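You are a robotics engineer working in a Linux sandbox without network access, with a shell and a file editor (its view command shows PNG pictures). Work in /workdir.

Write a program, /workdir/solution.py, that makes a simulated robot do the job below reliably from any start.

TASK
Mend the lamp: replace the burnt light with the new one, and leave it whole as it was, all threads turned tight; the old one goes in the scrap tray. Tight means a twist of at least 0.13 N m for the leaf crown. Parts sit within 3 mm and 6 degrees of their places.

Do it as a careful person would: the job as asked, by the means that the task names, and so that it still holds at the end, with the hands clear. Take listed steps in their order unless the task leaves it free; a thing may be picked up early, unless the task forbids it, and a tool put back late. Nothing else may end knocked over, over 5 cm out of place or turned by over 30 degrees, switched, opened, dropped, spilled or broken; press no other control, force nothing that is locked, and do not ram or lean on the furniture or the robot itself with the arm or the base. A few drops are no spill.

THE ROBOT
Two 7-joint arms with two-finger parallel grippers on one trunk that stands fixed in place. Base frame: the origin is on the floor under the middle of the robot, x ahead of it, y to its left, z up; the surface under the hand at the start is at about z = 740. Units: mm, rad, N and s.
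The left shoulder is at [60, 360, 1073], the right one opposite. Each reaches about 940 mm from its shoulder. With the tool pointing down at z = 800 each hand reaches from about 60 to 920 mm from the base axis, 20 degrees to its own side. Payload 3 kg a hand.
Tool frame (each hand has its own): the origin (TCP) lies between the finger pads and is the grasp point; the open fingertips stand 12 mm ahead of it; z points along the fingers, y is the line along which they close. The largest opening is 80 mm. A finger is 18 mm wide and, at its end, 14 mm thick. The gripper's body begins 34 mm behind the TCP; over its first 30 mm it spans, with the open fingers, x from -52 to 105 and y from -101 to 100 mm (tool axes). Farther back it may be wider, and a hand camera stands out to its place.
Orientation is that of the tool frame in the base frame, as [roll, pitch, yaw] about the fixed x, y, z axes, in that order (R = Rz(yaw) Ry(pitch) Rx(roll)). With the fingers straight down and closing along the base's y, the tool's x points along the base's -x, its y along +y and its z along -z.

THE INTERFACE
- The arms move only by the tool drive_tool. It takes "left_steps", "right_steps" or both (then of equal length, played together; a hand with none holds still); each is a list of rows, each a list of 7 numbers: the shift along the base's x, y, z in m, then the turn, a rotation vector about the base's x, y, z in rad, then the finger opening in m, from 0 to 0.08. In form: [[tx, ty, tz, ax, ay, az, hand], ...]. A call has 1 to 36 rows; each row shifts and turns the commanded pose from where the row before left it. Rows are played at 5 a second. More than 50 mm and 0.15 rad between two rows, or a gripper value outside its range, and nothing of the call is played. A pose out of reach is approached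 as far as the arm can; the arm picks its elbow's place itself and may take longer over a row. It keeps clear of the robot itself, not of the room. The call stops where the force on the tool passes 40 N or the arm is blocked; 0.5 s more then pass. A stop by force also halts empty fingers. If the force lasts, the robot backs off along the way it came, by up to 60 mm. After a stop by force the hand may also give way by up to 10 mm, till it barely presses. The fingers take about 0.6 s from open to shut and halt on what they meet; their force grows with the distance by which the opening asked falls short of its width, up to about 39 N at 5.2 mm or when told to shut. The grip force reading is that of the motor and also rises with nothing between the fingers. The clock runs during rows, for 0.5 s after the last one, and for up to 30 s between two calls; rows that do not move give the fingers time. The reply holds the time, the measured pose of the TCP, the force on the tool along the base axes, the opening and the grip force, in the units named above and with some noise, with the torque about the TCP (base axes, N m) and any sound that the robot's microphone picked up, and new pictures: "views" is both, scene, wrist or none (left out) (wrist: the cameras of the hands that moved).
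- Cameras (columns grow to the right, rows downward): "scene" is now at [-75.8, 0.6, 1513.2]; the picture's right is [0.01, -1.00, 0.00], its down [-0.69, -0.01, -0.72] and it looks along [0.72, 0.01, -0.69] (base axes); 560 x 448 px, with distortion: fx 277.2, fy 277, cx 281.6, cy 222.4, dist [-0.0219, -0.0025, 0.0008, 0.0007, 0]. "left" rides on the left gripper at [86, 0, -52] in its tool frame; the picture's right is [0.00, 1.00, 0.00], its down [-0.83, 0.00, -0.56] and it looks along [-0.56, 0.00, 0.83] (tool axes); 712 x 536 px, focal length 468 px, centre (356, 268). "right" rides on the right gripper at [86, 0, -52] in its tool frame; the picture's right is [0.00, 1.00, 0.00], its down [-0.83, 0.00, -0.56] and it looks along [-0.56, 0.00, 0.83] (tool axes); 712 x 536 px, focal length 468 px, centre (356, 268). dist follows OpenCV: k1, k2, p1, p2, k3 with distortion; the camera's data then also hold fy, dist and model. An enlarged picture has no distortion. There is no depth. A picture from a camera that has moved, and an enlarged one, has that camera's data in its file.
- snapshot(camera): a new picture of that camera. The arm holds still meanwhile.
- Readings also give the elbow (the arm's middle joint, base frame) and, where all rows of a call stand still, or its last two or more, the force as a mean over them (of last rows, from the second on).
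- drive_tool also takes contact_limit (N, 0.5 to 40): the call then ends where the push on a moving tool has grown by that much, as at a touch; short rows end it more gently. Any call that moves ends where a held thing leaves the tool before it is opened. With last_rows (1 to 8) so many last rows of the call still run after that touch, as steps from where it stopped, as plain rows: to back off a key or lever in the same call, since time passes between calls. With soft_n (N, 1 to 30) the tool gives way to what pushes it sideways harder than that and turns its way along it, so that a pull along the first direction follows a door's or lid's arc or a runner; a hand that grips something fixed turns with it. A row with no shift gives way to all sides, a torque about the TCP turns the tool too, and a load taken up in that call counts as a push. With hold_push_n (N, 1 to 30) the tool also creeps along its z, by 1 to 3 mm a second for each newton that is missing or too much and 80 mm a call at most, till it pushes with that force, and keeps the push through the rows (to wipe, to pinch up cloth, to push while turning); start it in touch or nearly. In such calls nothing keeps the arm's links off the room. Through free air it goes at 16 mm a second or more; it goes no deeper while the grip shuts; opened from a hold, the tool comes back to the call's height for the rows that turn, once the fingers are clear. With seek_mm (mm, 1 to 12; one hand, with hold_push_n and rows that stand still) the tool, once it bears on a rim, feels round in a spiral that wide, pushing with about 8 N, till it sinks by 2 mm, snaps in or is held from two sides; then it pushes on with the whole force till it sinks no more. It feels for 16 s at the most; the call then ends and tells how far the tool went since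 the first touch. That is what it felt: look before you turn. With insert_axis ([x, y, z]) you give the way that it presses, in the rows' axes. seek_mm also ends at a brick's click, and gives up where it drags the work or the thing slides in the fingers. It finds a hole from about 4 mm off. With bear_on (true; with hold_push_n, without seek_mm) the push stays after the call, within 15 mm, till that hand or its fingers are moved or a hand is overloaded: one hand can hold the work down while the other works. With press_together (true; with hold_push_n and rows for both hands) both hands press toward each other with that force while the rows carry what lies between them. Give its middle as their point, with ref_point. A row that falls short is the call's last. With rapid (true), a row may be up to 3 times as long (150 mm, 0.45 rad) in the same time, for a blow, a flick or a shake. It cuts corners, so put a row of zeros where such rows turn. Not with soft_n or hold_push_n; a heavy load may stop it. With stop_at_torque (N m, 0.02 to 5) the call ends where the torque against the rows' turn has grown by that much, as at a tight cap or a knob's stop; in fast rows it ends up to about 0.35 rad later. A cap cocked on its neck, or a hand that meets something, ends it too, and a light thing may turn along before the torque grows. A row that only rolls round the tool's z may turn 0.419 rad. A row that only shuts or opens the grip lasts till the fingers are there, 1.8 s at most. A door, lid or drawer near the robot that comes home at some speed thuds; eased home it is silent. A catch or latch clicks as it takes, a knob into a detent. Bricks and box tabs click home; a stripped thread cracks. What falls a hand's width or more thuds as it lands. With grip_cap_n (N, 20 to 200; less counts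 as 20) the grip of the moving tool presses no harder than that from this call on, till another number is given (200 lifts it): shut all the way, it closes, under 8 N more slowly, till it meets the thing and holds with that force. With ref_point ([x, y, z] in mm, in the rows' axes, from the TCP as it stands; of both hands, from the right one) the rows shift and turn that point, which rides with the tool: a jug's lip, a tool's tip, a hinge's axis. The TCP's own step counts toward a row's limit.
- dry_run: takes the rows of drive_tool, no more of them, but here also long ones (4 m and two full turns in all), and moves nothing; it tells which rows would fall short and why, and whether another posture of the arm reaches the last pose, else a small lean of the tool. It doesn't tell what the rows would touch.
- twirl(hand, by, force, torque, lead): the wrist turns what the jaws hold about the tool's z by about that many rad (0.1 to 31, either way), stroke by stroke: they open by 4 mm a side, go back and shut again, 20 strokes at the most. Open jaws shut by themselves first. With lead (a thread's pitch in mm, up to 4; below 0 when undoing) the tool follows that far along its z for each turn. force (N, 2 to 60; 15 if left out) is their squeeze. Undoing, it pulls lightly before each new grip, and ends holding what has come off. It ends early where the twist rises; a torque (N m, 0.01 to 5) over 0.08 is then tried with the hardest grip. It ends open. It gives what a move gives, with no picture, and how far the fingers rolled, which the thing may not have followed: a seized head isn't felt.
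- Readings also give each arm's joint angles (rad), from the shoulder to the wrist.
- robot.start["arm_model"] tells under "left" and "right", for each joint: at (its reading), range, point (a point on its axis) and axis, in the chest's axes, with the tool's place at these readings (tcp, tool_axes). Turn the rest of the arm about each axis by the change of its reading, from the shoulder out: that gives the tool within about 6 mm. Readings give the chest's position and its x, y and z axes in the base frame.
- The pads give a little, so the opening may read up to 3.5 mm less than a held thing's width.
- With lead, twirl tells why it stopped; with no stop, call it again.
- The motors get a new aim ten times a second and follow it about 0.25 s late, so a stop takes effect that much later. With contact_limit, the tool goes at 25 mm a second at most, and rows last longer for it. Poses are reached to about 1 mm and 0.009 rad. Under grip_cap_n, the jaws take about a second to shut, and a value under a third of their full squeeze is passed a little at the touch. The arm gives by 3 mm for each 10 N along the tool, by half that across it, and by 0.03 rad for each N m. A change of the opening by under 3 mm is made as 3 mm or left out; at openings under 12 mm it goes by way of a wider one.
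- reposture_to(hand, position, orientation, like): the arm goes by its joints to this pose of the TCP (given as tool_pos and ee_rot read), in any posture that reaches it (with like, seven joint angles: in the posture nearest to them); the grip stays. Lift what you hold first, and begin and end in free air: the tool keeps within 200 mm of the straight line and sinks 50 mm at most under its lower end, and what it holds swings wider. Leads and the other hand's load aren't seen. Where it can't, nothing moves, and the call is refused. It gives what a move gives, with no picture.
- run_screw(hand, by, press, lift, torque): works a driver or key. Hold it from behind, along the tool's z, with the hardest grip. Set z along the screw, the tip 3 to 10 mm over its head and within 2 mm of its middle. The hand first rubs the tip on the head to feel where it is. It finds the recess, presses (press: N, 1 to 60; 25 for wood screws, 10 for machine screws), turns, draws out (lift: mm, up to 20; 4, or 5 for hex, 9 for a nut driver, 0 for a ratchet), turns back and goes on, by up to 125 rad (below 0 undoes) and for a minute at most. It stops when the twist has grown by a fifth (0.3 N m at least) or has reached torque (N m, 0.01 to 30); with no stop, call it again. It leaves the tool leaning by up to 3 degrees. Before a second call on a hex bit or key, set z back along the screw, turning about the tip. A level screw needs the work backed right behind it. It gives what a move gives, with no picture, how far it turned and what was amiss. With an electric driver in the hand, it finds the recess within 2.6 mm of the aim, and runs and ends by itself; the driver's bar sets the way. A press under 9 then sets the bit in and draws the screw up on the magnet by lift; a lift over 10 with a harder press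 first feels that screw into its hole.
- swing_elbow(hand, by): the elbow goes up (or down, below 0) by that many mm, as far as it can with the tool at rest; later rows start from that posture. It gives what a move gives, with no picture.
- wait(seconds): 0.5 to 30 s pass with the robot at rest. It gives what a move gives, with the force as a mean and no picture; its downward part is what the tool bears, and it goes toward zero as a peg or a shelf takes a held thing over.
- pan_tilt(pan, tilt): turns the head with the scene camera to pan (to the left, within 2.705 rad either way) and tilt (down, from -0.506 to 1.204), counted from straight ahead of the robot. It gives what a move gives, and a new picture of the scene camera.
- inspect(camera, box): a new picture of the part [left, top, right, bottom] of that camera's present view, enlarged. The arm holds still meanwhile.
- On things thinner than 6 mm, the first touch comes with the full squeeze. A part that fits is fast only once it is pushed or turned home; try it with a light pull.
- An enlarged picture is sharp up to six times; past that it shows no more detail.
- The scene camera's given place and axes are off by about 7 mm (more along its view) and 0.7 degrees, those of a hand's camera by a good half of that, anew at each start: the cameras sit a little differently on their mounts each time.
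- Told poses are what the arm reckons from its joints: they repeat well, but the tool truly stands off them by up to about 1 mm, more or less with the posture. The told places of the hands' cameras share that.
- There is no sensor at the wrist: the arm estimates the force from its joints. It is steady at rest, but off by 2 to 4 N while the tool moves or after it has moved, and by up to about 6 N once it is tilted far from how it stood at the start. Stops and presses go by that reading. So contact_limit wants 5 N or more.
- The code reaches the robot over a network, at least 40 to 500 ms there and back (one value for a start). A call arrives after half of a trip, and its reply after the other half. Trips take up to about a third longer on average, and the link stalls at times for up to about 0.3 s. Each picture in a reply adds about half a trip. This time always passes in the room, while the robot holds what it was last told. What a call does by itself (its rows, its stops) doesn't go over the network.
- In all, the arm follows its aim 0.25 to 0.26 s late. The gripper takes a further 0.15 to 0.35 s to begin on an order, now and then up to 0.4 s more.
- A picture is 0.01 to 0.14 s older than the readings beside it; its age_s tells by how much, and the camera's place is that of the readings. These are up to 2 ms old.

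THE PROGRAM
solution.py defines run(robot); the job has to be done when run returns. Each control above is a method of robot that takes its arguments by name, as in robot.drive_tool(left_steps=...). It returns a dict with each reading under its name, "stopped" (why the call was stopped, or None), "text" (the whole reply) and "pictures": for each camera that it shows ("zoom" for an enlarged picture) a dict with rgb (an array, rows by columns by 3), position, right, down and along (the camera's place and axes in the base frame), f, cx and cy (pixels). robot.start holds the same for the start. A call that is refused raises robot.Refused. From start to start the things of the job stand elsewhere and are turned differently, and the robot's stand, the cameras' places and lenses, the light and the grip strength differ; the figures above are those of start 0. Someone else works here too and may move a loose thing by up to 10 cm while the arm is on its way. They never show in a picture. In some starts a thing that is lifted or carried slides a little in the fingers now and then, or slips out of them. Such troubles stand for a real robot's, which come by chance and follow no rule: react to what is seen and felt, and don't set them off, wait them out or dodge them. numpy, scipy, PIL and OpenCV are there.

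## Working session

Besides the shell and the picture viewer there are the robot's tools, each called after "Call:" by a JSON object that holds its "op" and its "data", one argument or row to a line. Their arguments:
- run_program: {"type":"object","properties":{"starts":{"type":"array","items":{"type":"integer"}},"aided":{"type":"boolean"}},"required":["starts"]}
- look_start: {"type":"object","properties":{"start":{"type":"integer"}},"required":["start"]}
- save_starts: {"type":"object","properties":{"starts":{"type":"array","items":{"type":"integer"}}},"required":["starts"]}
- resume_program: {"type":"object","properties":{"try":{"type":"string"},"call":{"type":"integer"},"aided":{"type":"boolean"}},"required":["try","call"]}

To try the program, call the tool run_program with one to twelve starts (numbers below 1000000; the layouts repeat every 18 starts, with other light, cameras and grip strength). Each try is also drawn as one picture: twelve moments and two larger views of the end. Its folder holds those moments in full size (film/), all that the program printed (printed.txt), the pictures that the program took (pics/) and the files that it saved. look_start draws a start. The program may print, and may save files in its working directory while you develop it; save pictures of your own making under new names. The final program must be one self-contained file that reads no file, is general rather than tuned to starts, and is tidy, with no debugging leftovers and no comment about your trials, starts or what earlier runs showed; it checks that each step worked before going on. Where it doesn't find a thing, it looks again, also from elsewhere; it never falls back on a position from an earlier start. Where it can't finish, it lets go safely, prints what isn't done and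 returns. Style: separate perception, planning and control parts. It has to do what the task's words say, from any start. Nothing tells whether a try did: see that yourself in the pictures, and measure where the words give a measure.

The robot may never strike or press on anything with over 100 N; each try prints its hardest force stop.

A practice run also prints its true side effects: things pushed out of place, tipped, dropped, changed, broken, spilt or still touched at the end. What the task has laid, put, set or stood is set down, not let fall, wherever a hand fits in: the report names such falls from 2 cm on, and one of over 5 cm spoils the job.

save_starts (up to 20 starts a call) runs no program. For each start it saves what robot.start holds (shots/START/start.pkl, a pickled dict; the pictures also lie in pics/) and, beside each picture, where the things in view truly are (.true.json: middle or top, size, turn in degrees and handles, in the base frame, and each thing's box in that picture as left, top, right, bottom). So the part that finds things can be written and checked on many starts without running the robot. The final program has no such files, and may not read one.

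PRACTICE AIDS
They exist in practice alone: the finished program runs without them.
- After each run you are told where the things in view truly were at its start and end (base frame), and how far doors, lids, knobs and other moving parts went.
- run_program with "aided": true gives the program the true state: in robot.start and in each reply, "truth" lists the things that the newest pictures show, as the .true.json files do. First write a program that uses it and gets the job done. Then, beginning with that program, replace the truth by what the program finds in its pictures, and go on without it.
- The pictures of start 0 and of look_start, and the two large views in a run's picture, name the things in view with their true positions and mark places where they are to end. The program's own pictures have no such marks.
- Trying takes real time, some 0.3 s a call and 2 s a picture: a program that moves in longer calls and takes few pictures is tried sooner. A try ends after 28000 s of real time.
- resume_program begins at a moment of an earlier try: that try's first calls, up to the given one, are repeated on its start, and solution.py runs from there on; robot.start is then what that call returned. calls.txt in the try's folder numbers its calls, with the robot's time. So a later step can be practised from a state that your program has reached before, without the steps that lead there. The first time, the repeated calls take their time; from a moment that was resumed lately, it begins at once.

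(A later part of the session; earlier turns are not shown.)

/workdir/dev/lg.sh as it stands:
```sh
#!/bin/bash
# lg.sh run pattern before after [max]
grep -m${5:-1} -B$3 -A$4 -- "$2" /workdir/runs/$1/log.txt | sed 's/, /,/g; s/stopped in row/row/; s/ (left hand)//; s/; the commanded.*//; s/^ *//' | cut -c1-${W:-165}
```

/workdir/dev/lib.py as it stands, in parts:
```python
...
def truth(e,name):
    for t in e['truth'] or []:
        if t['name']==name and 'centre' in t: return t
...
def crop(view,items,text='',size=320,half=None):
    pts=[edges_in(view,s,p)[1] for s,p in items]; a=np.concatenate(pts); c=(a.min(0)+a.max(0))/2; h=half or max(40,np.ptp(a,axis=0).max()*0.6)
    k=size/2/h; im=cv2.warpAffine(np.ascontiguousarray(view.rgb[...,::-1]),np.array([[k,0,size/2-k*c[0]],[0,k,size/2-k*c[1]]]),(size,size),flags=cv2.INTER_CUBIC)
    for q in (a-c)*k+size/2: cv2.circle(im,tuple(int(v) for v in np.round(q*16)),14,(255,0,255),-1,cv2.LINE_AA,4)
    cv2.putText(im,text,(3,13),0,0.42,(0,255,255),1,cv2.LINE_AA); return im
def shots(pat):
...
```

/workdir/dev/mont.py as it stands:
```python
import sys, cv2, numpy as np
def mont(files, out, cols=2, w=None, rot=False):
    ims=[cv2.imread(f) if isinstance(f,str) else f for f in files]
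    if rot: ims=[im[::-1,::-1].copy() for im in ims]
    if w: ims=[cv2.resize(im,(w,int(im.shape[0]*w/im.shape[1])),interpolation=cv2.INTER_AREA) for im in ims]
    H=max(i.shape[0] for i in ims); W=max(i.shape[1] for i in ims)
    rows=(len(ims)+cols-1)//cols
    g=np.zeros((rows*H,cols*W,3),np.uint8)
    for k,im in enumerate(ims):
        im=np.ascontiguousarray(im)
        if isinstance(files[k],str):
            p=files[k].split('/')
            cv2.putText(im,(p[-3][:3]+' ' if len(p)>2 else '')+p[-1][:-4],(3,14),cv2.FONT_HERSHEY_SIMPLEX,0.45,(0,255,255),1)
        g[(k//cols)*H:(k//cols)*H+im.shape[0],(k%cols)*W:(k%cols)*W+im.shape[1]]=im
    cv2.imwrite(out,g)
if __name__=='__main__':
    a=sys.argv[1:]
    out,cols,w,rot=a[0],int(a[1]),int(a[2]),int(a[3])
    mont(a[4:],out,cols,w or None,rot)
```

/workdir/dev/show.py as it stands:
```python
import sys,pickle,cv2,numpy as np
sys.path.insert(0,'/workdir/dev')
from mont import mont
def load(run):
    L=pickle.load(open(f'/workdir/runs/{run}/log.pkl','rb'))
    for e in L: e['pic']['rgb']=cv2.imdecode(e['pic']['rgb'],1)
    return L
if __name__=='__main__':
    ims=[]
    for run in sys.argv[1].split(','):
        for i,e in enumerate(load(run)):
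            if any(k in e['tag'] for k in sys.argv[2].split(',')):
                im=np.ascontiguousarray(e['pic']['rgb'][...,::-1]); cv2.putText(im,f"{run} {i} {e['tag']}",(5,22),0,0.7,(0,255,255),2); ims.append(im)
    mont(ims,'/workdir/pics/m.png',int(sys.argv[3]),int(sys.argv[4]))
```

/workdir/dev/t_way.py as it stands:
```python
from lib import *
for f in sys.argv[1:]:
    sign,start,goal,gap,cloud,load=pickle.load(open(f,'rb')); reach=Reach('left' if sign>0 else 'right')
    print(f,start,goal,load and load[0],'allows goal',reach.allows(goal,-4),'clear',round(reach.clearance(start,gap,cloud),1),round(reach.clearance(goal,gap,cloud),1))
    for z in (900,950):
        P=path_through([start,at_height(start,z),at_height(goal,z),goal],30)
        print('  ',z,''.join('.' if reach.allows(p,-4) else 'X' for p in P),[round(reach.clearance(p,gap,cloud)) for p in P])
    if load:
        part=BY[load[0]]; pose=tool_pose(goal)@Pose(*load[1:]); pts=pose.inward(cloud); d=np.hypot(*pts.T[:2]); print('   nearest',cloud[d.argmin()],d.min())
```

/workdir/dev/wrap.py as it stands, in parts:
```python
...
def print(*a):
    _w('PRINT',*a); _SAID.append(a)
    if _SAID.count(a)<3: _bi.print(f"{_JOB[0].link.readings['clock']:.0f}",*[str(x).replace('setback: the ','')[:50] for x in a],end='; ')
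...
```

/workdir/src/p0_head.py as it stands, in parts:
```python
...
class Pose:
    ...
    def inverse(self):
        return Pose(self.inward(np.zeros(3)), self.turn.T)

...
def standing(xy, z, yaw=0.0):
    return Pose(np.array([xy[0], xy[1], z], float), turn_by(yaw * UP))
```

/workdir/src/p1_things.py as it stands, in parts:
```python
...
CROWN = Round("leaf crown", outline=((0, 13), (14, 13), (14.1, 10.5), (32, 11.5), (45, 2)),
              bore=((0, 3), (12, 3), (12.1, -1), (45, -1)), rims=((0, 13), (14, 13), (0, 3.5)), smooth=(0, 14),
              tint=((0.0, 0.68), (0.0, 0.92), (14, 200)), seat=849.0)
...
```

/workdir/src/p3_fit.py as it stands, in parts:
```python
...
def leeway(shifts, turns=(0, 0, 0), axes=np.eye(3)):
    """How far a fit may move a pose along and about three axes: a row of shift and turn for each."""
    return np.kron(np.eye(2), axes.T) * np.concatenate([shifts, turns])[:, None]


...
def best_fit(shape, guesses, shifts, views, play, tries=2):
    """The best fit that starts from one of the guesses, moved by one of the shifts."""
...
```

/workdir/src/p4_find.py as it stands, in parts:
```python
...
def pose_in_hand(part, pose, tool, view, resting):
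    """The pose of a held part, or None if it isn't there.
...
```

```bash
cd /workdir && W=260 dev/lg.sh 013_start16 'PRINT' 5 0; W=260 dev/lg.sh 013_start16 'no free way' 23 0 | sed -n '1,5p;22,24p'; python dev/t_way.py runs/013_start16/noway1.pkl; grep -n "diffuser" runs/013_start16/log.txt | cut -c1-130 | head -12
```

```text
SEE find_on_rod new light [784.8,160.8,770.6] tilt 0.0  ERR [-0.2,0.8] z 768.0 tilt 0 ag [0.66] 0.1s
#236 349 l close_in>set_opening [725.4,229.0,905.9] -0.18 0.616 e [-0.3,-0.2,0.2] F [-0.8,1.4,-0.1] Mz -0.12 g 52.6 
#238 351 l close_in>travel [775.2,402.5,849.1] 0.07 0.6 e [-0.4,-0.4,-0.5] F [-0.6,2.4,-0.7] Mz -0.1 g 52.6 
#239 PIC 37 put_on>thread>fetch>pick>close_in>look
SEE find_again frosted diffuser None ag [0.01] 0.1s
PRINT setback: the frosted diffuser isn't where it was
#258 PIC 42 put_on>thread>fetch>pick>look_in_hand>look
SEE pose_in_hand frosted diffuser [759.0,470.6,740.1] tilt 0.3  ERR [-0.1,-0.2] z 740.0 tilt 0 ag [0.84] 0.6s
#259 375 l thread>lift [756.3,470.2,844.6] 0.17 0.597 e [-0.3,-0.2,-0.0] F [-1.2,1.6,-1.4] Mz -0.14 g 33.6 
DRY left left hand would fall short: row 8,9,10 (row 8: joint 5,6 at its end (1 is at the shoulder); short by 12.0 mm and 0.017 rad; another posture of the arm reaches the last pose)
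DRY left left hand would fall short: row 9,11 (row 9: joint 5,6 at its end (1 is at the shoulder); short by 35.0 mm and 0.052 rad; another posture of the arm reaches the last pose)
DRY left left hand would fall short: row 3,4,5,6,7,8,9,10 (row 3: joint 5,6 at its end (1 is at the shoulder); short by 34.0 mm and 0.087 rad; another posture of the arm reaches the last pose)
DRY left left hand would fall short: row 1,2,3,4,5 (row 1: joint 6 at its end (1 is at the shoulder); short by 9.0 mm and 0.035 rad; another posture of the arm reaches the last pose)
PRINT setback: the left hand finds no free way
138:     SEE find_again frosted diffuser [784.8, 159.7, 767.9] tilt 0.0  ERR [-0.2, 0.8] z 768.0 tilt 0 ag [0.72] 0.1s
143:     SEE pose_in_hand frosted diffuser [785.1, 159.5, 767.9] tilt 0.2  ERR [0.1, 0.6] z 768.0 tilt 0 ag [0.7] 0.5s
147:     SEE pose_in_hand frosted diffuser [784.5, 159.9, 873.1] tilt 0.1  ERR [0.6, -0.1] z 873.0 tilt 0 ag [0.76] 0.4s
151:     SEE pose_in_hand frosted diffuser [778.0, 405.0, 780.0] tilt 0.2  ERR [-0.1, -0.1] z 780.0 tilt 0 ag [0.85] 0.4s
159:     SEE find_again frosted diffuser [778.1, 403.0, 740.2] tilt 0.0  ERR [0.1, 0.0] z 740.0 tilt 0 ag [0.86] 0.1s
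248:     SEE find_again frosted diffuser None ag [0.01] 0.1s
249:PRINT setback: the frosted diffuser isn't where it was
254:     SEE find_part frosted diffuser [758.6, 470.4, 740.7] tilt 0.0  ERR [-0.4, 0.4] z 740.0 tilt 0 ag [0.86] 0.5s
259:     SEE find_part frosted diffuser [759.1, 470.6, 740.1] tilt 0.0  ERR [0.1, 0.6] z 740.0 tilt 0 ag [0.68] 2.0s
263:     SEE find_again frosted diffuser [759.1, 470.8, 740.2] tilt 0.0  ERR [0.1, 0.8] z 740.0 tilt 0 ag [0.89] 0.1s
268:     SEE pose_in_hand frosted diffuser [759.0, 470.6, 740.1] tilt 0.3  ERR [-0.1, -0.2] z 740.0 tilt 0 ag [0.84] 0.6s
467:PRINT not done: put on the frosted diffuser; put on the citrine shade; put on the brass collar; screw the leaf crown tight; seTraceback (most recent call last):
  File "/workdir/dev/t_way.py", line 3, in <module>
    sign,start,goal,gap,cloud,load=pickle.load(open(f,'rb')); reach=Reach('left' if sign>0 else 'right')
                                               ~~~~^^^^^^^^
FileNotFoundError: [Errno 2] No such file or directory: 'runs/013_start16/noway1.pkl'
```

```bash
cd /workdir && W=170 dev/lg.sh 013_start21 'PRINT' 9 9; echo ...; W=400 dev/lg.sh 013_start21 'fell short' 12 44 | grep -v PIC | cut -c1-330
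```

```text
#215 PIC 34 scrap>pick>close_in>engage>calibrate
#217 342 r calibrate>travel [617.7,-199.6,980.4] 0.37 0.623 e [-0.1,-0.3,0.4] F [1.1,1.6,0.7] Mz -0.07 g 79.9 
#218 PIC 35 scrap>pick>close_in>engage>calibrate
#220 345 r calibrate>travel [517.0,-2.5,979.2] 0.38 0.621 e [-1.0,0.8,-0.8] F [0.8,0.4,0.7] Mz 0.04 g 79.9 
#221 PIC 36 scrap>pick>close_in>engage>calibrate
#222 347 r close_in>set_opening [517.2,-2.9,979.3] 0.37 0.621 e [-0.8,0.4,-0.7] F [0.8,0.4,0.8] Mz 0.03 g 46.1 
#224 350 r close_in>travel [558.0,-123.9,808.6] -0.08 0.706 e [-0.1,0.1,0.0] F [-0.8,0.1,0.5] Mz -0.16 g 46.1 
#225 PIC 37 scrap>pick>close_in>look
SEE find_again burnt light None ag [0.03] 0.1s
PRINT setback: the burnt light isn't where it was
#226 351 r recover>set_opening [557.8,-123.7,808.6] -0.08 0.705 e [-0.3,0.3,0.0] F [-0.6,-0.1,0.8] Mz -0.16 g 76.0 
#227 356 r recover>feel [557.2,-123.8,914.6] -0.08 0.705 e [-0.9,0.2,-0.4] F [2.0,-0.8,0.5] Mz -0.22 g 76.0 
#229 360 r go_home>travel [399.6,-500.0,1089.8] -1.2 0.004 e [-0.4,0.0,-0.2] F [0.0,1.5,0.3] Mz 0.0 g 76.0 
#231 365 l views_of>travel [486.0,-51.9,967.3] -0.76 0.616 e [-0.3,0.2,-0.4] F [-0.7,2.1,0.8] Mz -0.05 g 45.5 
#232 PIC 38 locate>seek>views_of>look
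SEE find_part burnt light [520.4,-185.3,740.1] tilt 0.0  ERR [-0.6,-1.3] z 740.0 tilt 0 ag [0.45] 1.1s
#234 368 l views_of>travel [408.6,-177.7,837.5] -0.98 0.614 e [-0.3,0.3,-0.2] F [-1.3,2.4,-0.1] Mz -0.3 g 45.5 
#235 PIC 39 locate>seek>views_of>look
#237 370 l views_of>travel [532.5,-73.6,837.9] -0.74 0.616 e [0.6,0.5,0.2] F [-0.9,0.4,1.1] Mz -0.03 g 45.5 
...
SEE pose_in_hand leaf crown [785.7,10.4,856.5] tilt 0.3  ERR [-1.2,-0.5] z 853.0 tilt 4 ag [0.66] 0.2s
#432 642 l screw_on>thread [786.5,10.8,876.8] -2.13 0.049 e [-0.6,1.2,-0.1] F [-2.2,1.6,0.1] Mz -0.12 g 26.9 
#433 642 l screw_on>thread [786.2,11.3,876.5] -2.13 0.038 e [-0.4,0.6,-0.4] F [-0.7,2.2,-1.1] Mz -0.06 g 26.9 
#434 644 l thread>feel [786.8,11.7,874.4] -2.13 0.037 e [0.2,1.0,10.0] F [-0.8,1.3,0.9] Mz -0.13 g 26.9 row 3: TOUCH
#435 645 l thread>feel [786.8,11.6,874.4] -2.13 0.037 e [0.2,0.9,10.0] F [-0.5,1.3,0.7] Mz -0.13 g 26.9 row 3: TOUCH
SEE pose_in_hand leaf crown [785.7,10.2,855.9] tilt 5.1  ERR [-0.2,-0.0] z 853.0 tilt 5 ag [0.69] 0.2s
#437 646 l screw_on>thread [786.7,11.6,877.3] -2.13 0.037 e [0.1,0.9,-0.1] F [-0.4,2.5,0.0] Mz -0.11 g 26.9 
#438 647 l screw_on>thread [785.1,10.6,877.1] -2.13 -0.056 e [0.4,0.2,-0.4] F [-0.3,1.3,1.5] Mz -0.09 g 26.9 
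#439 649 l thread>feel [785.1,10.5,873.2] -2.13 -0.058 e [0.4,0.1,7.6] F [-0.2,1.5,1.6] Mz -0.16 g 26.9 row 4: TOUCH
#440 650 l thread>feel [784.9,10.4,873.2] -2.13 -0.058 e [0.2,-0.0,7.6] F [-0.9,2.4,1.3] Mz -0.1 g 26.9 row 3: TOUCH
#441 656 l screw_on>screw [783.7,9.0,873.4] 0.83 -0.059 e [-0.4,0.2,0.9] F [3.3,-1.2,0.2] Mz 0.05 g 26.9 [0.436,1.328,0.007,0.422,0.049,1.407,-1.88][355.9,221.0,1069.1]left hand out of reach,approached as far as the arm can: row 27 (row 27: the arm is stretched; short by 2.0 mm and 0.122 rad)
PRINT setback: the left arm fell short
#442 657 l screw_on>thread [783.8,9.1,873.4] 0.83 -0.058 e [-1.1,-0.4,-3.0] F [2.5,-2.5,-1.8] Mz 0.04 g 26.7 
#443 658 l thread>feel [783.9,9.2,873.3] 0.83 -0.056 e [-1.0,-0.3,7.7] F [3.0,-1.4,0.0] Mz 0.05 g 26.7 row 4: TOUCH
#444 660 l screw_on>screw [782.6,9.5,873.7] 0.64 -0.051 e [-2.5,0.4,1.1] F [2.6,-4.2,0.0] Mz 0.03 g 26.7 [0.433,1.299,0.031,0.475,0.016,1.389,-2.065][355.0,221.1,1079.0]left hand out of reach,approached as far as the arm can: row 2 (row 2: the arm is stretched; short by 3.0 mm and 0.07 rad)
PRINT setback: the left arm fell short
#445 662 l screw_on>thread [783.1,10.4,874.0] 0.63 -0.054 e [-1.8,0.9,-2.7] F [2.7,-3.2,-3.6] Mz 0.04 g 26.7 
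#446 662 l thread>feel [783.0,10.4,874.0] 0.63 -0.054 e [-1.9,0.9,8.4] F [2.8,-3.2,-3.9] Mz 0.04 g 26.7 [0.438,1.285,0.003,0.497,0.047,1.381,-2.079][355.9,221.0,1083.1]left hand out of reach,approached as far as the arm can: row 1 (row 1: the arm is stretched; short by 4.0 mm and 0.0 rad)
PRINT setback: the left arm fell short
#447 665 l screw_on>thread [782.2,10.4,873.8] 0.64 -0.053 e [-2.7,0.9,-3.2] F [2.1,-1.1,-7.6] Mz 0.06 g 26.7 
#448 666 l thread>feel [782.2,10.5,873.8] 0.64 -0.052 e [-2.7,1.0,8.2] F [2.1,-1.7,-4.0] Mz 0.07 g 26.7 [0.429,1.326,0.038,0.422,0.009,1.417,-2.066][355.0,221.0,1069.0]left hand out of reach,approached as far as the arm can: row 2 (row 2: the arm is stretched; short by 4.0 mm and 0.0 rad)
PRINT setback: the left arm fell short
#449 667 l screw_on>thread [782.4,10.8,873.9] 0.64 -0.054 e [-2.5,1.3,-2.9] F [0.8,-1.4,-8.0] Mz 0.07 g 26.7 
#450 668 l thread>feel [782.3,11.0,874.0] 0.64 -0.054 e [-2.6,1.5,8.4] F [1.1,-1.5,-8.0] Mz 0.07 g 26.7 [0.428,1.302,0.038,0.464,0.01,1.4,-2.068][356.0,222.0,1076.9]left hand out of reach,approached as far as the arm can: row 1 (row 1: the arm is stretched; short by 4.0 mm and 0.0 rad)
PRINT setback: the left arm fell short
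#451 671 l screw_on>thread [782.7,10.9,875.3] 0.64 -0.051 e [-2.2,1.4,-1.7] F [-1.8,-0.2,-11.6] Mz -0.02 g 26.7 
#452 672 l thread>feel [783.4,10.8,878.5] 0.64 -0.047 e [-1.5,1.3,12.9] F [-1.1,0.3,-9.6] Mz -0.09 g 26.7 [0.428,1.286,0.04,0.485,0.002,1.393,-2.065][355.8,221.1,1082.9]left hand out of reach,approached as far as the arm can: row 1 (row 1: the arm is stretched; short by 3.0 mm and 0.0 rad)
PRINT setback: the left arm fell short
#453 673 l screw_on>thread [782.7,11.0,881.7] 0.64 -0.049 e [-2.2,1.5,0.2] F [-1.1,2.0,-10.8] Mz -0.02 g 26.7 
#454 674 l thread>feel [782.9,11.0,881.7] 0.64 -0.047 e [-2.0,1.5,16.1] F [-1.3,2.2,-10.6] Mz -0.03 g 26.7 [0.429,1.292,0.042,0.466,0.002,1.407,-2.063][356.0,221.0,1081.0]left hand out of reach,approached as far as the arm can: row 1 (row 1: the arm is stretched; short by 3.0 mm and 0.0 rad)
PRINT setback: the left arm fell short
#455 676 l screw_on>thread [782.7,10.7,883.5] 0.64 -0.054 e [-2.2,1.2,-0.1] F [-0.7,1.7,-9.9] Mz 0.06 g 26.7 
#456 676 l thread>feel [782.7,10.7,883.5] 0.64 -0.054 e [-2.2,1.2,17.9] F [-0.8,1.7,-9.9] Mz 0.06 g 26.7 [0.428,1.309,0.045,0.429,0.005,1.426,-2.066][356.0,221.0,1075.2]left hand out of reach,approached as far as the arm can: row 1 (row 1: the arm is stretched; short by 4.0 mm and 0.0 rad)
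PRINT setback: the left arm fell short
#457 677 l screw_on>thread [782.6,10.8,883.1] 0.64 -0.054 e [-2.3,1.3,-0.5] F [-1.2,1.4,-10.5] Mz 0.13 g 26.7 
#458 679 l thread>feel [782.1,10.2,874.3] 0.64 -0.051 e [-2.8,0.7,8.7] F [2.2,-1.4,2.9] Mz 0.07 g 26.7 
SEE pose_in_hand leaf crown [782.4,9.8,856.0] tilt 0.4  ERR [-0.6,-1.1] z 853.0 tilt 1 ag [0.55] 0.4s
#460 681 l screw_on>thread [782.4,10.5,877.0] 0.64 -0.054 e [-2.5,1.0,-0.3] F [-0.8,3.1,-10.0] Mz 0.05 g 26.7 
#461 682 l screw_on>thread [782.6,10.8,877.5] 0.64 -0.044 e [-2.3,1.1,0.2] F [-2.0,0.4,-10.0] Mz -0.03 g 26.7 
#462 684 l thread>feel [782.6,10.2,874.1] 0.64 -0.04 e [-2.3,0.5,8.7] F [1.1,-0.8,-3.0] Mz -0.03 g 26.7 row 4: TOUCH
#463 685 l thread>feel [782.5,10.0,874.0] 0.64 -0.04 e [-2.4,0.3,8.6] F [1.8,0.2,-2.5] Mz -0.03 g 26.7 row 3: TOUCH
SEE pose_in_hand leaf crown [782.5,9.7,855.8] tilt 1.0  ERR [-0.2,-1.0] z 853.0 tilt 1 ag [0.59] 0.2s
#465 686 l screw_on>thread [782.4,10.4,874.2] 0.64 -0.044 e [-2.5,0.7,-2.8] F [0.9,0.5,-6.7] Mz 0.0 g 26.7 
#466 687 l screw_on>thread [782.1,10.2,874.3] 0.64 -0.035 e [-4.0,0.7,-2.7] F [-2.6,-0.4,-6.8] Mz -0.07 g 26.7 
#467 689 l thread>feel [782.9,10.1,873.9] 0.64 -0.033 e [-3.2,0.6,8.7] F [1.3,-1.4,-3.8] Mz -0.12 g 26.7 row 4: TOUCH
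SEE pose_in_hand leaf crown [782.9,9.9,855.7] tilt 0.9  ERR [-0.9,-0.8] z 853.0 tilt 1 ag [0.6] 0.4s
#469 690 l screw_on>thread [782.7,10.4,874.0] 0.64 -0.032 e [-3.4,0.9,-2.9] F [-1.2,0.0,-5.3] Mz -0.02 g 26.7 
#470 691 l screw_on>thread [782.6,10.4,874.1] 0.64 -0.028 e [-3.0,-0.1,-2.8] F [-0.5,-1.9,-4.6] Mz -0.02 g 26.7 
#471 693 l thread>feel [782.5,9.9,873.9] 0.64 -0.023 e [-3.1,-0.6,8.7] F [0.7,-0.5,-1.5] Mz -0.01 g 26.7 row 4: TOUCH
SEE pose_in_hand leaf crown [782.6,9.7,855.7] tilt 0.6  ERR [-0.4,-1.0] z 853.0 tilt 1 ag [0.55] 0.3s
#473 694 l screw_on>thread [782.9,10.5,874.0] 0.64 -0.026 e [-2.7,-0.0,-2.9] F [-0.9,-1.0,-5.4] Mz -0.05 g 26.7 
#474 695 l screw_on>thread [782.1,10.1,874.3] 0.64 -0.018 e [-2.2,-0.4,-2.6] F [0.8,-1.2,-6.4] Mz 0.03 g 26.7 
```

```bash
cd /workdir && W=150 dev/lg.sh 013_start21 '#432 ' 20 0; echo ...;  W=150 dev/lg.sh 013_start8 'slid too far' 9 0; echo ...; for s in 10 15 18; do W=170 dev/lg.sh 013_start$s 'slipped' 6 9 2 | grep -v PIC; echo ...; done
```

```text
#417 PIC 73 screw_on>thread>look_in_hand>look
SEE pose_in_hand leaf crown [784.9,10.6,872.1] tilt 0.3  ERR [-1.1,-0.5] z 868.0 tilt 3 ag [0.72] 0.3s
SEE sight_foot lamp foot [784.6,9.6,740.1] tilt 0.0  ERR [-1.4,-0.4] z 740.0 tilt 0 ag [] 0.1s
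#418 628 l screw_on>thread [785.4,10.1,881.8] -2.13 0.041 e [-0.6,0.5,-0.5] F [-0.9,2.4,-0.6] Mz 0.07 g 26.9 
#419 629 l thread>feel [785.6,9.6,873.5] -2.13 0.038 e [-0.4,0.0,9.2] F [-4.9,5.9,3.5] Mz 0.09 g 26.9 row 5: TOUCH
#420 630 l thread>feel [785.4,9.5,873.4] -2.13 0.038 e [-0.6,-0.1,9.1] F [-2.1,4.6,3.4] Mz 0.12 g 26.9 row 4: TOUCH
#421 PIC 74 screw_on>thread>look_in_hand>look
SEE pose_in_hand leaf crown [785.0,9.5,856.5] tilt 0.9  ERR [-1.2,-0.9] z 853.0 tilt 0 ag [0.64] 0.3s
#422 632 l screw_on>thread [785.6,10.1,877.0] -2.13 0.038 e [-0.4,0.5,0.6] F [-1.1,2.2,1.4] Mz -0.07 g 26.9 
#423 633 l screw_on>thread [785.4,10.6,875.7] -2.13 0.051 e [-0.3,1.0,-0.7] F [0.7,2.3,-0.4] Mz -0.01 g 26.9 
#424 634 l thread>feel [785.8,10.1,873.7] -2.13 0.05 e [0.1,0.5,9.9] F [-0.7,3.5,-0.1] Mz -0.06 g 26.9 row 3: TOUCH
#425 636 l thread>feel [785.7,10.4,873.7] -2.13 0.05 e [-0.0,0.8,9.9] F [-1.0,2.7,0.7] Mz 0.0 g 26.9 row 2: TOUCH
#426 PIC 75 screw_on>thread>look_in_hand>look
SEE pose_in_hand leaf crown [785.0,10.2,856.2] tilt 0.2  ERR [-0.9,-0.9] z 853.0 tilt 2 ag [0.68] 0.3s
#427 637 l screw_on>thread [785.8,10.9,876.7] -2.13 0.05 e [0.1,1.3,0.0] F [0.2,2.4,0.2] Mz 0.0 g 26.9 
#428 638 l screw_on>thread [786.3,10.9,877.0] -2.13 0.05 e [-0.8,1.3,0.3] F [-0.5,1.1,0.8] Mz 0.0 g 26.9 
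#429 639 l thread>feel [786.5,10.8,873.9] -2.13 0.049 e [-0.6,1.2,9.4] F [-0.5,1.0,1.1] Mz -0.01 g 26.9 row 4: TOUCH
#430 640 l thread>feel [786.5,10.7,873.9] -2.13 0.049 e [-0.6,1.1,9.4] F [-0.7,0.9,0.8] Mz 0.0 g 26.9 row 3: TOUCH
#431 PIC 76 screw_on>thread>look_in_hand>look
SEE pose_in_hand leaf crown [785.7,10.4,856.5] tilt 0.3  ERR [-1.2,-0.5] z 853.0 tilt 4 ag [0.66] 0.2s
#432 642 l screw_on>thread [786.5,10.8,876.8] -2.13 0.049 e [-0.6,1.2,-0.1] F [-2.2,1.6,0.1] Mz -0.12 g 26.9 
...
#325 476 l grasp>set_opening [514.1,44.5,761.0] -0.6 0.005 e [-0.6,0.5,0.2] F [-0.6,-0.6,2.5] Mz -0.06 g 26.2 
#326 PIC 53 screw_on>thread>fetch>pick>look_in_hand>look
SEE pose_in_hand leaf crown [513.1,44.9,741.4] tilt 3.1  ERR [1.0,-0.9] z 740.0 tilt 0 ag [0.43] 0.3s
#327 478 l thread>lift [513.8,44.3,805.0] -0.6 0.005 e [-0.9,0.3,-0.1] F [0.1,-1.6,0.9] Mz -0.08 g 26.2 
#329 486 l thread>travel [628.4,154.1,942.5] -2.27 0.057 e [-0.8,-0.0,0.1] F [-1.0,-1.2,1.9] Mz -0.18 g 26.2 
#330 488 l thread>travel [635.1,160.7,892.0] -2.02 0.066 e [-0.4,0.5,-0.6] F [0.4,-1.2,1.9] Mz 0.0 g 26.2 
#331 PIC 54 screw_on>thread>look_in_hand>look
SEE pose_in_hand leaf crown [634.7,160.8,873.1] tilt 0.3  ERR [-1.3,-1.0] z 870.0 tilt 3 ag [0.58] 0.3s
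SEE sight_foot lamp foot [634.9,161.3,739.9] tilt 0.0  ERR [-0.1,1.3] z 740.0 tilt 0 ag [] 0.1s
PRINT setback: the leaf crown has slid too far in the fingers
...
#116 180 l close_in>feel [783.8,159.8,828.6] -0.27 0.296 e [-0.0,-0.1,0.5] F [-2.0,0.1,3.4] Mz 0.19 g 74.8 
#117 181 l grasp>set_opening [783.9,160.1,827.8] -0.27 0.296 e [0.1,0.2,-0.3] F [-1.7,0.4,2.6] Mz 0.18 g 54.0 
SEE pose_in_hand citrine shade [784.6,159.3,767.8] tilt 0.2  ERR [-0.5,-0.5] z 768.0 tilt 0 ag [0.74] 0.9s
#119 184 l carry>lift [785.0,159.9,827.9] -0.27 0.296 e [0.5,-0.2,-0.9] F [-1.6,0.3,2.5] Mz 0.19 g 54.0 
#120 187 l lift>feel [784.8,159.7,887.1] -0.27 0.295 e [0.3,-0.4,-44.9] F [-1.4,0.5,1.0] Mz 0.12 g 0.0 row 12: the held thing left the tool
PRINT setback: the citrine shade slipped out of the hand
#121 188 l recover>set_opening [784.7,159.5,887.2] -0.27 0.293 e [-0.1,-0.2,0.1] F [-1.4,0.2,1.5] Mz 0.2 g 30.0 
#122 190 l recover>feel [784.7,159.6,915.1] -0.27 0.293 e [-0.1,-0.1,0.1] F [-2.2,-1.5,-0.3] Mz 0.16 g 30.0 
#124 192 l views_of>travel [725.6,229.4,905.6] -0.19 0.618 e [-0.2,0.5,-0.1] F [-2.2,-0.1,0.7] Mz 0.19 g 30.0 
SEE sight_foot lamp foot [785.1,159.7,740.0] tilt 0.0  ERR [0.1,-0.3] z 740.0 tilt 0 ag [] 0.1s
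SEE find_on_rod citrine shade [782.8,160.8,769.2] tilt 0.0  ERR [-0.2,-0.2] z 768.0 tilt 0 ag [0.85] 0.3s
#126 194 l close_in>set_opening [725.7,229.3,905.8] -0.19 0.618 e [-0.1,0.4,0.1] F [-2.1,0.1,0.8] Mz 0.17 g 75.5 
#128 196 l close_in>travel [781.6,161.0,884.1] -0.27 0.297 e [0.1,-0.2,0.1] F [-2.0,0.2,0.8] Mz 0.26 g 75.5 
...
#94 143 l close_in>feel [784.1,160.4,853.8] -0.26 0.204 e [0.1,0.1,-0.5] F [0.6,0.4,0.1] Mz 0.0 g 60.8 
#95 145 l grasp>set_opening [784.1,160.3,853.9] -0.26 0.204 e [0.1,0.0,-0.4] F [0.7,0.4,-0.1] Mz -0.01 g 41.6 
SEE pose_in_hand brass collar [785.2,160.3,835.1] tilt 0.2  ERR [0.2,0.3] z 835.0 tilt 0 ag [0.65] 0.5s
#97 147 l carry>lift [784.1,160.4,854.2] -0.26 0.202 e [0.3,0.3,-0.7] F [0.6,0.5,0.0] Mz -0.01 g 41.6 
#98 148 l lift>feel [783.7,159.7,874.3] -0.26 0.206 e [-0.1,-0.4,-16.5] F [1.2,0.0,-2.2] Mz -0.15 g 32.0 row 5: the held thing left the tool
PRINT setback: the brass collar slipped out of the hand
#99 150 l recover>set_opening [783.7,159.7,874.0] -0.26 0.204 e [0.0,0.0,-0.3] F [1.4,0.3,-0.9] Mz -0.13 g 62.4 
#100 152 l recover>feel [783.7,159.9,915.1] -0.26 0.204 e [0.0,0.2,0.1] F [0.7,0.4,-1.7] Mz -0.05 g 62.4 
#102 154 l views_of>travel [725.4,229.5,905.7] -0.2 0.62 e [-0.1,0.2,0.0] F [1.2,0.5,-1.3] Mz 0.02 g 62.4 
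SEE sight_foot lamp foot [785.1,160.2,740.0] tilt 0.0  ERR [0.1,0.2] z 740.0 tilt 0 ag [] 0.2s
SEE find_on_rod brass collar [785.4,159.6,834.6] tilt 0.2  ERR [0.4,0.6] z 835.0 tilt 0 ag [0.79] 0.1s
#104 155 l close_in>set_opening [725.5,229.3,905.6] -0.19 0.62 e [0.0,-0.0,-0.1] F [1.1,0.3,-1.1] Mz 0.04 g 62.4 
#106 157 l close_in>travel [784.7,159.5,903.4] -0.27 0.197 e [0.1,-0.3,-0.5] F [0.8,0.3,-0.7] Mz 0.0 g 62.4 
--
#109 161 l close_in>feel [784.5,159.7,854.1] -0.27 0.199 e [-0.1,-0.1,0.2] F [1.4,0.5,1.1] Mz 0.12 g 62.4 
#110 162 l grasp>set_opening [784.5,159.8,854.1] -0.27 0.199 e [-0.1,0.0,0.2] F [1.3,0.6,1.2] Mz 0.11 g 41.6 
SEE pose_in_hand brass collar [785.3,159.7,834.7] tilt 0.1  ERR [0.3,0.7] z 835.0 tilt 0 ag [0.66] 0.4s
#112 164 l carry>lift [784.3,160.5,854.2] -0.27 0.197 e [0.0,0.1,-0.9] F [0.9,-0.1,-0.7] Mz 0.18 g 41.6 
#113 166 l lift>feel [784.3,160.0,891.1] -0.27 0.199 e [-0.0,-0.4,-0.3] F [0.5,-0.2,-0.7] Mz -0.16 g 0.0 row 8: the held thing left the tool
PRINT setback: the brass collar slipped out of the hand
#114 167 l recover>set_opening [784.2,160.0,890.7] -0.27 0.199 e [-0.1,0.0,-0.4] F [0.6,-0.2,-1.0] Mz -0.15 g 30.0 
#115 169 l recover>feel [784.3,160.2,914.6] -0.27 0.199 e [0.0,0.2,-0.4] F [1.5,0.5,-1.5] Mz -0.15 g 30.0 
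#117 170 l views_of>travel [725.1,230.1,905.7] -0.19 0.623 e [-0.6,0.6,0.0] F [0.6,-0.8,-0.5] Mz 0.03 g 30.0 
SEE sight_foot lamp foot [785.1,160.5,740.0] tilt 0.0  ERR [1.1,0.5] z 740.0 tilt 0 ag [] 0.2s
SEE find_on_rod brass collar [785.4,160.3,834.2] tilt 0.1  ERR [0.4,0.3] z 835.0 tilt 0 ag [0.83] 0.1s
#119 172 l close_in>set_opening [725.3,229.8,905.6] -0.19 0.622 e [-0.4,0.3,-0.1] F [0.5,-0.9,-0.7] Mz 0.04 g 60.8 
#121 174 l close_in>travel [784.0,160.3,903.1] -0.26 0.199 e [-0.6,-0.2,-0.5] F [0.8,0.2,-1.0] Mz -0.07 g 60.8 
...
#283 426 l pick>close_in [560.9,260.5,808.7] -0.19 0.206 e [-0.2,0.5,-0.3] F [0.2,-1.4,0.0] Mz 0.09 g 60.7 
#284 428 l close_in>feel [561.3,259.9,758.5] -0.19 0.197 e [0.2,-0.1,-0.5] F [-0.7,-1.2,0.3] Mz -0.03 g 60.7 
#285 430 l grasp>set_opening [561.3,260.0,758.5] -0.19 0.197 e [0.2,-0.0,-0.5] F [-0.8,-0.9,0.2] Mz -0.05 g 41.7 
SEE pose_in_hand brass collar [562.6,259.8,739.7] tilt 0.3  ERR [0.6,-0.2] z 740.0 tilt 0 ag [0.74] 0.3s
#287 432 l thread>lift [561.1,260.6,794.5] -0.19 0.197 e [-0.0,0.6,-9.9] F [-1.6,-0.7,0.9] Mz -0.1 g 0.0 row 5: the held thing left the tool
PRINT setback: the brass collar slipped out of the hand
#288 433 l recover>set_opening [561.1,260.5,794.7] -0.19 0.199 e [0.0,-0.1,0.2] F [-1.9,-0.9,1.2] Mz -0.08 g 29.9 
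#289 438 l recover>feel [560.8,260.4,915.3] -0.19 0.199 e [-0.3,-0.2,0.3] F [-0.7,0.9,0.1] Mz -0.04 g 29.9 
#291 442 l go_home>travel [399.4,500.5,1090.3] 1.2 0.0 e [-0.6,0.5,0.3] F [0.0,-0.7,-1.1] Mz -0.08 g 29.9 
#293 446 r calibrate>travel [494.7,7.6,999.7] -2.44 0.0 e [-0.9,0.0,-0.3] F [0.2,-0.3,0.1] Mz -0.02 g 80.1 
#296 449 r calibrate>travel [494.8,7.7,1000.0] -0.87 0.004 e [-0.8,0.1,0.0] F [0.9,0.7,0.7] Mz 0.08 g 80.1 
#299 453 r calibrate>travel [495.2,7.9,999.7] 0.7 0.002 e [-0.4,0.3,-0.3] F [0.5,-0.5,0.5] Mz 0.04 g 80.1 
...
```

```bash
cd /workdir && grep -h "pose_in_hand leaf" runs/013_start*/log.txt | awk '{print}' | sed 's/.*crown//; s/, /,/g' | python -c "
import sys,re
out=[]
for l in sys.stdin:
    m=re.match(r' \[(.*?)\] tilt (\S+)\s+ERR \[(.*?)\] z (\S+) tilt (\S+) ag \[(.*?)\]',l)
    out.append('None' if not m else '%.1f/%s/%s/%s'%(float(m[1].split(',')[2])-float(m[4]),m[2],m[5],m[6][1:]))
print(' '.join(out))"
cat > dev/t_x.py <<'E'
from lib import *
ims=[]
for run,ii in (('013_start8',(53,54)),('013_start21',(72,73)),('013_start9',None),('013_start12',None)):
  for e in shots(run):
    if e['load'] and e['load'][0] is CROWN and (e['i'] in ii if ii else 'screw_on' in e['tag']):
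        v=e['view']; p=pose_in_hand(CROWN,e['tool']@e['load'][1],e['tool'],v,'pick' in e['tag'])
        ims.append(crop(v,[(CROWN,p)],f"{run} {e['i']} {p.place[2]:.1f} {truth(e,CROWN.name)['foot_top_z'][0]}",400,110))
mont(ims,'pics/m.png',4)
E
python dev/t_x.py
```

```text
1.0/2.5/0/.63 1.9/0.1/3/.57 0.4/1.9/0/.38 0.9/0.3/2/.58 -0.1/0.7/0/.63 0.0/0.4/1/.58 0.4/0.3/0/.41 -0.3/0.2/0/.68 0.5/0.5/0/.62 1.0/0.2/1/.53 1.1/2.2/0/.42 2.0/0.6/2/.63 0.1/0.7/0/.52 0.2/0.3/1/.56 -0.3/1.0/0/.39 0.1/0.3/1/.59 0.9/0.6/0/.54 0.8/0.3/1/.56 0.9/0.2/0/.32 1.6/2.8/0/.62 -1.0/0.4/0/.6 -0.8/0.5/0/.64 -0.1/0.4/1/.39 -0.4/0.4/1/.59 0.7/0.2/0/.56 0.3/0.3/1/.56 0.1/0.4/0/.64 0.2/0.1/1/.6 0.1/0.1/0/.33 -0.2/0.1/0/.62 -0.5/0.6/0/.61 0.0/0.4/1/.62 0.3/0.2/0/.33 0.1/0.1/0/.56 3.0/3.0/0/.63 4.0/0.3/3/.64 3.6/3.1/1/.45 4.1/0.3/3/.72 3.5/0.9/0/.64 3.2/0.2/2/.68 3.5/0.3/4/.66 2.9/5.1/5/.69 3.0/0.4/1/.55 2.8/1.0/1/.59 2.7/0.9/1/.6 2.7/0.6/1/.55 3.7/1.6/1/.62 3.6/2.2/1/.59 4.0/0.8/1/.54 4.7/3.1/0/.56 3.7/2.1/1/.52 4.8/19.0/0/.55 11.9/13.7/19/.46 2.8/4.3/0/.44 4.1/0.2/4/.56 1.4/3.1/0/.43 3.1/0.3/3/.58 2.3/0.2/3/.63 0.8/2.5/0/.32 2.1/0.5/2/.58 1.6/0.1/0/.68 1.2/0.3/0/.64 0.6/0.4/0/.4 0.8/0.5/0/.69 1.2/0.5/1/.66 1.1/0.5/1/.63 1.0/0.4/1/.6
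```

View /workdir/pics/m.png

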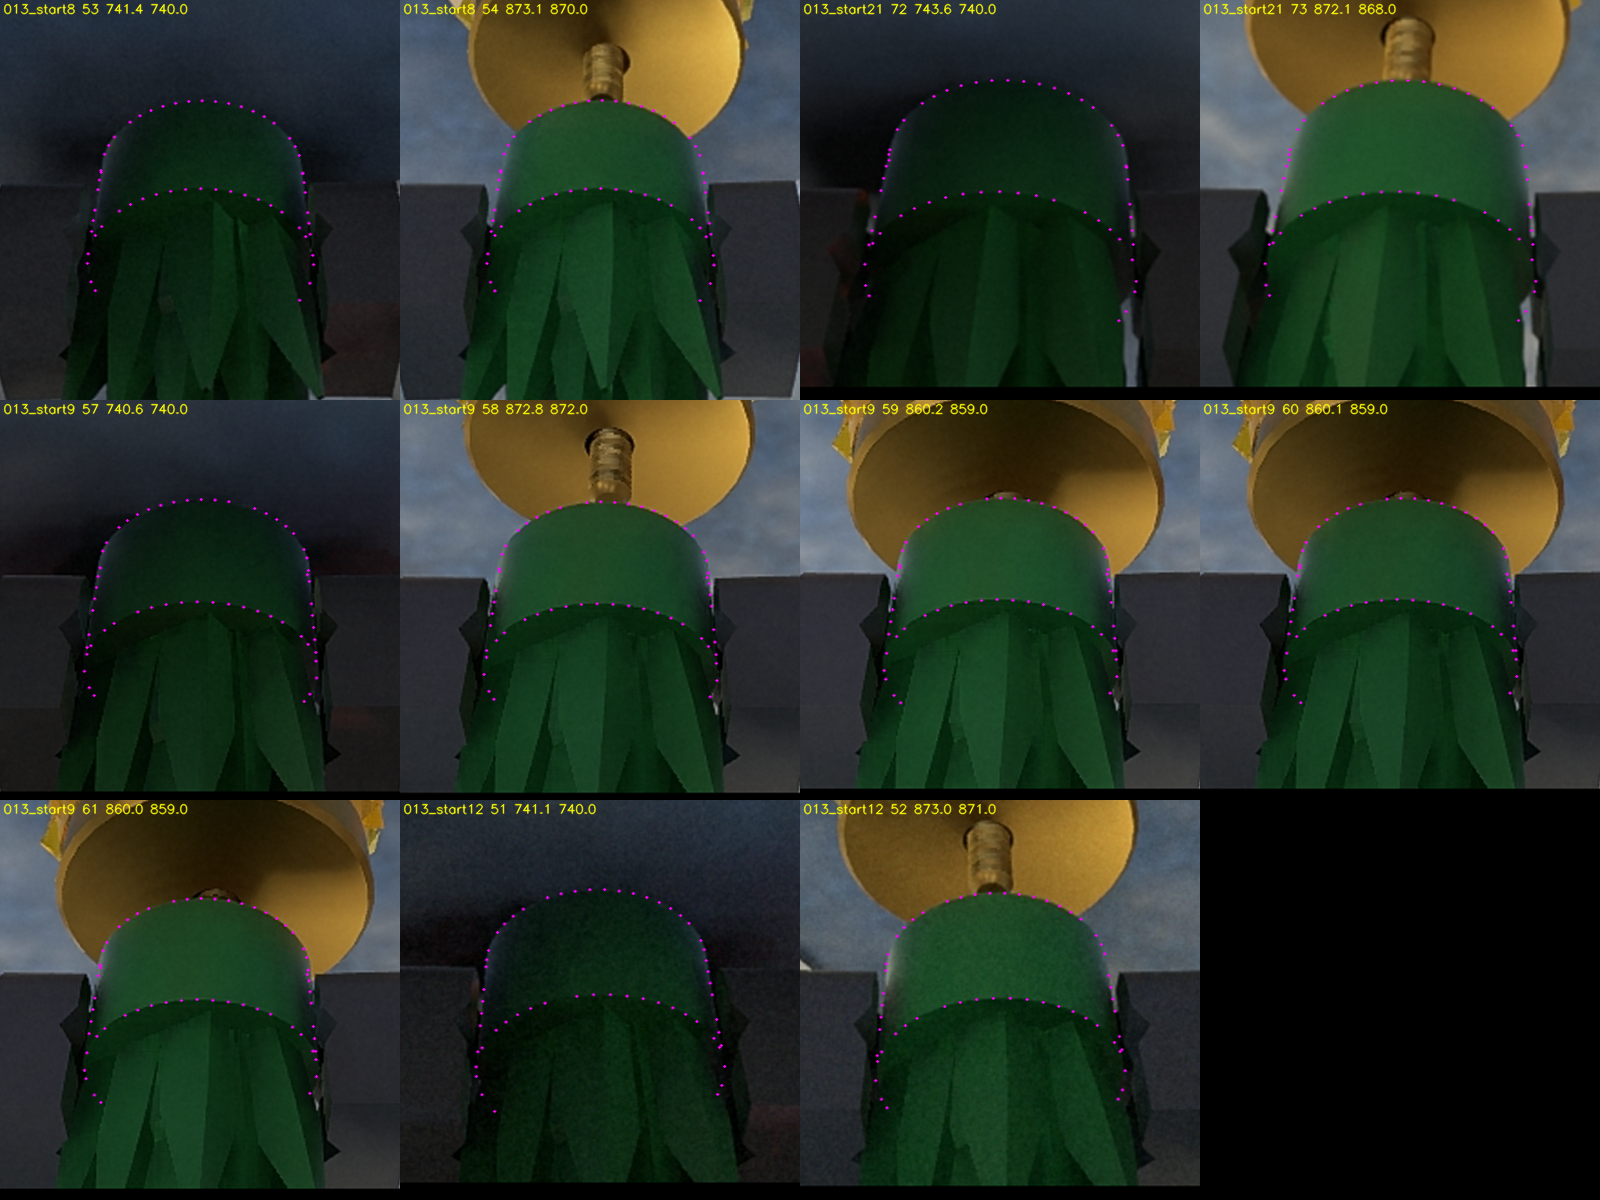

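```bash
cd /workdir && cat > dev/t_dim.py <<'E'
from lib import *
import dataclasses
D=[]
for pat in ('013_start*',):
  ih=None
  for e in shots(pat):
    if e['load'] and e['load'][0] is CROWN and 'screw_on' in e['tag']:
        if 'pick' in e['tag']:
            p=e['tool']@e['load'][1]; ih=e['tool'].inverse()@standing(p.place,740)
        elif ih is not None: D.append((e['view'],e['tool']@ih,e['tool'])); ih=None
print(len(D))
for r in (12.6,12.8,13,13.2):
    row=[]
    for h in (13,13.5,14,14.5,15,15.5):
        S=dataclasses.replace(CROWN,outline=((0,r),(h,r),(h+.1,10.5),(32,11.5),(45,2)),rims=((0,r),(h,r)),smooth=(0,h)); sc=[]
        for v,p,t in D:
            v.known={}
            f=best_fit(S,[p],np.zeros((1,3)),[v],leeway((1,1,.1),(.002,)*3),1); sc.append((f.agreement,(f.pose.place-p.place)@t.turn[:,0]))
        row.append('%.3f %.1f'%tuple(np.median(sc,0)))
    print(r,row)
E
python dev/t_dim.py
```

```text
13
12.6 ['0.494 -0.4', '0.590 -0.3', '0.584 -0.1', '0.434 0.3', '0.397 0.3', '0.396 0.2']
12.8 ['0.524 -0.2', '0.597 -0.3', '0.568 -0.4', '0.432 0.1', '0.385 0.1', '0.378 0.0']
13 ['0.520 -0.5', '0.580 -0.3', '0.560 -0.4', '0.403 -0.1', '0.338 -0.2', '0.384 -0.1']
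13.2 ['0.546 -0.8', '0.583 -0.5', '0.534 -0.3', '0.400 -0.4', '0.341 -0.4', '0.338 -0.4']
```

```bash
cd /workdir && ls runs/013_start16 runs/013_start16/film; sed -n 255,260p runs/013_start16/calls.txt | cut -c1-200;  W=120 dev/lg.sh 013_start16 'PRINT' 0 22 | grep -v "SEE\|PIC"; python - <<'E'
import pickle
S=pickle.load(open('/workdir/shots/16/start.pkl','rb'))
m=S['arm_model']['left']
print(m)
E
grep -c DRY runs/013*/log.txt
```

```text
runs/013_start16:
calls.txt
film
film.png
log.pkl
log.txt
pics
printed.txt
solution.py

runs/013_start16/film:
00_0s.png
01_22s.png
02_43s.png
03_70s.png
04_94s.png
05_112s.png
06_145s.png
07_174s.png
08_224s.png
09_291s.png
10_346s.png
11_417s.png
255 367.9 s drive_tool
256 370.5 s drive_tool
257 372.1 s drive_tool
258 372.2 s snapshot
259 374.6 s drive_tool
260 374.7 s dry_run
PRINT setback: the frosted diffuser isn't where it was
#240 352 l recover>set_opening [775.3,402.6,849.2] 0.07 0.6 e [-0.3,-0.3,-0.4] F [-0.5,2.8,-0.7] Mz -0.13 g 79.8 
#241 356 l recover>feel [775.0,403.1,914.4] 0.07 0.6 e [-0.6,0.2,-0.6] F [0.4,2.1,-1.9] Mz -0.26 g 79.8 
#243 358 l views_of>travel [674.1,396.4,967.4] 0.07 0.618 e [-0.4,-0.4,-0.3] F [-0.6,1.6,-1.0] Mz 0.09 g 79.8 
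#246 360 l views_of>travel [694.0,378.3,837.6] 0.04 0.622 e [-0.7,-0.5,-0.1] F [-0.8,2.2,0.0] Mz -0.1 g 79.8 
#249 362 l views_of>travel [668.8,537.6,836.9] 0.3 0.621 e [-0.8,-0.2,-0.8] F [0.5,1.5,-0.7] Mz -0.01 g 79.8 
#251 365 l close_in>set_opening [668.9,537.5,837.0] 0.29 0.621 e [-0.7,-0.3,-0.7] F [0.4,1.6,-0.6] Mz -0.03 g 52.6 
#253 367 l close_in>travel [756.5,469.9,849.6] 0.17 0.597 e [-0.1,-0.3,0.1] F [-0.4,1.4,-0.8] Mz -0.11 g 52.6 
#255 368 l pick>close_in [756.3,470.0,849.6] 0.17 0.597 e [-0.3,-0.4,0.1] F [-0.3,1.7,0.1] Mz -0.14 g 52.6 
#256 370 l close_in>feel [756.4,470.0,799.4] 0.17 0.597 e [-0.2,-0.4,-0.1] F [0.0,1.8,0.4] Mz -0.05 g 52.6 
#257 372 l grasp>set_opening [756.4,470.1,799.2] 0.17 0.597 e [-0.2,-0.3,-0.3] F [0.0,1.9,0.2] Mz -0.06 g 33.6 
#259 375 l thread>lift [756.3,470.2,844.6] 0.17 0.597 e [-0.3,-0.2,-0.0] F [-1.2,1.6,-1.4] Mz -0.14 g 33.6 
DRY left left hand would fall short: row 8,9,10 (row 8: joint 5,6 at its end (1 is at the shoulder); short by 12.0 mm an
DRY left left hand would fall short: row 9,11 (row 9: joint 5,6 at its end (1 is at the shoulder); short by 35.0 mm and 
{'at': [0.05393, 0.03979, 0.06248, 2.05565, -0.00297, 1.04667, 0.11746], 'range': [[-2.86234, 2.86234], [-1.72788, 1.72788], [-2.86234, 2.86234], [0.10472, 3.03687], [-2.86234, 2.86234], [-0.57596, 3.12414], [-3.64774, 2.07694]], 'point': [[60.0, 360.0, 0.0], [60.0, 360.0, 0.0], [72.6, 359.3, 315.7], [154.4, 349.7, 312.5], [525.6, 306.0, 191.5], [525.6, 306.0, 191.5], [612.9, 295.7, 84.5]], 'axis': [[0.0, 0.0, -1.0], [0.054, 0.9985, 0.0], [-0.0398, 0.0021, -0.9992], [0.1162, 0.9932, -0.0025], [-0.8595, 0.1018, 0.501], [0.1177, 0.9931, 0.0001], [0.0005, -0.0002, 1.0]], 'slides': [False, False, False, False, False, False, False], 'tcp': [612.8, 295.7, -15.5], 'tool_axes':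 [[-1.0, 0.0005, 0.0005], [0.0005, 1.0, 0.0002], [-0.0005, 0.0002, -1.0]]}
runs/013_start10/log.txt:0
runs/013_start11/log.txt:0
runs/013_start12/log.txt:0
runs/013_start13/log.txt:0
runs/013_start14/log.txt:0
runs/013_start15/log.txt:0
runs/013_start16/log.txt:200
runs/013_start17/log.txt:0
runs/013_start18/log.txt:0
runs/013_start21/log.txt:0
runs/013_start8/log.txt:3
runs/013_start9/log.txt:0
```

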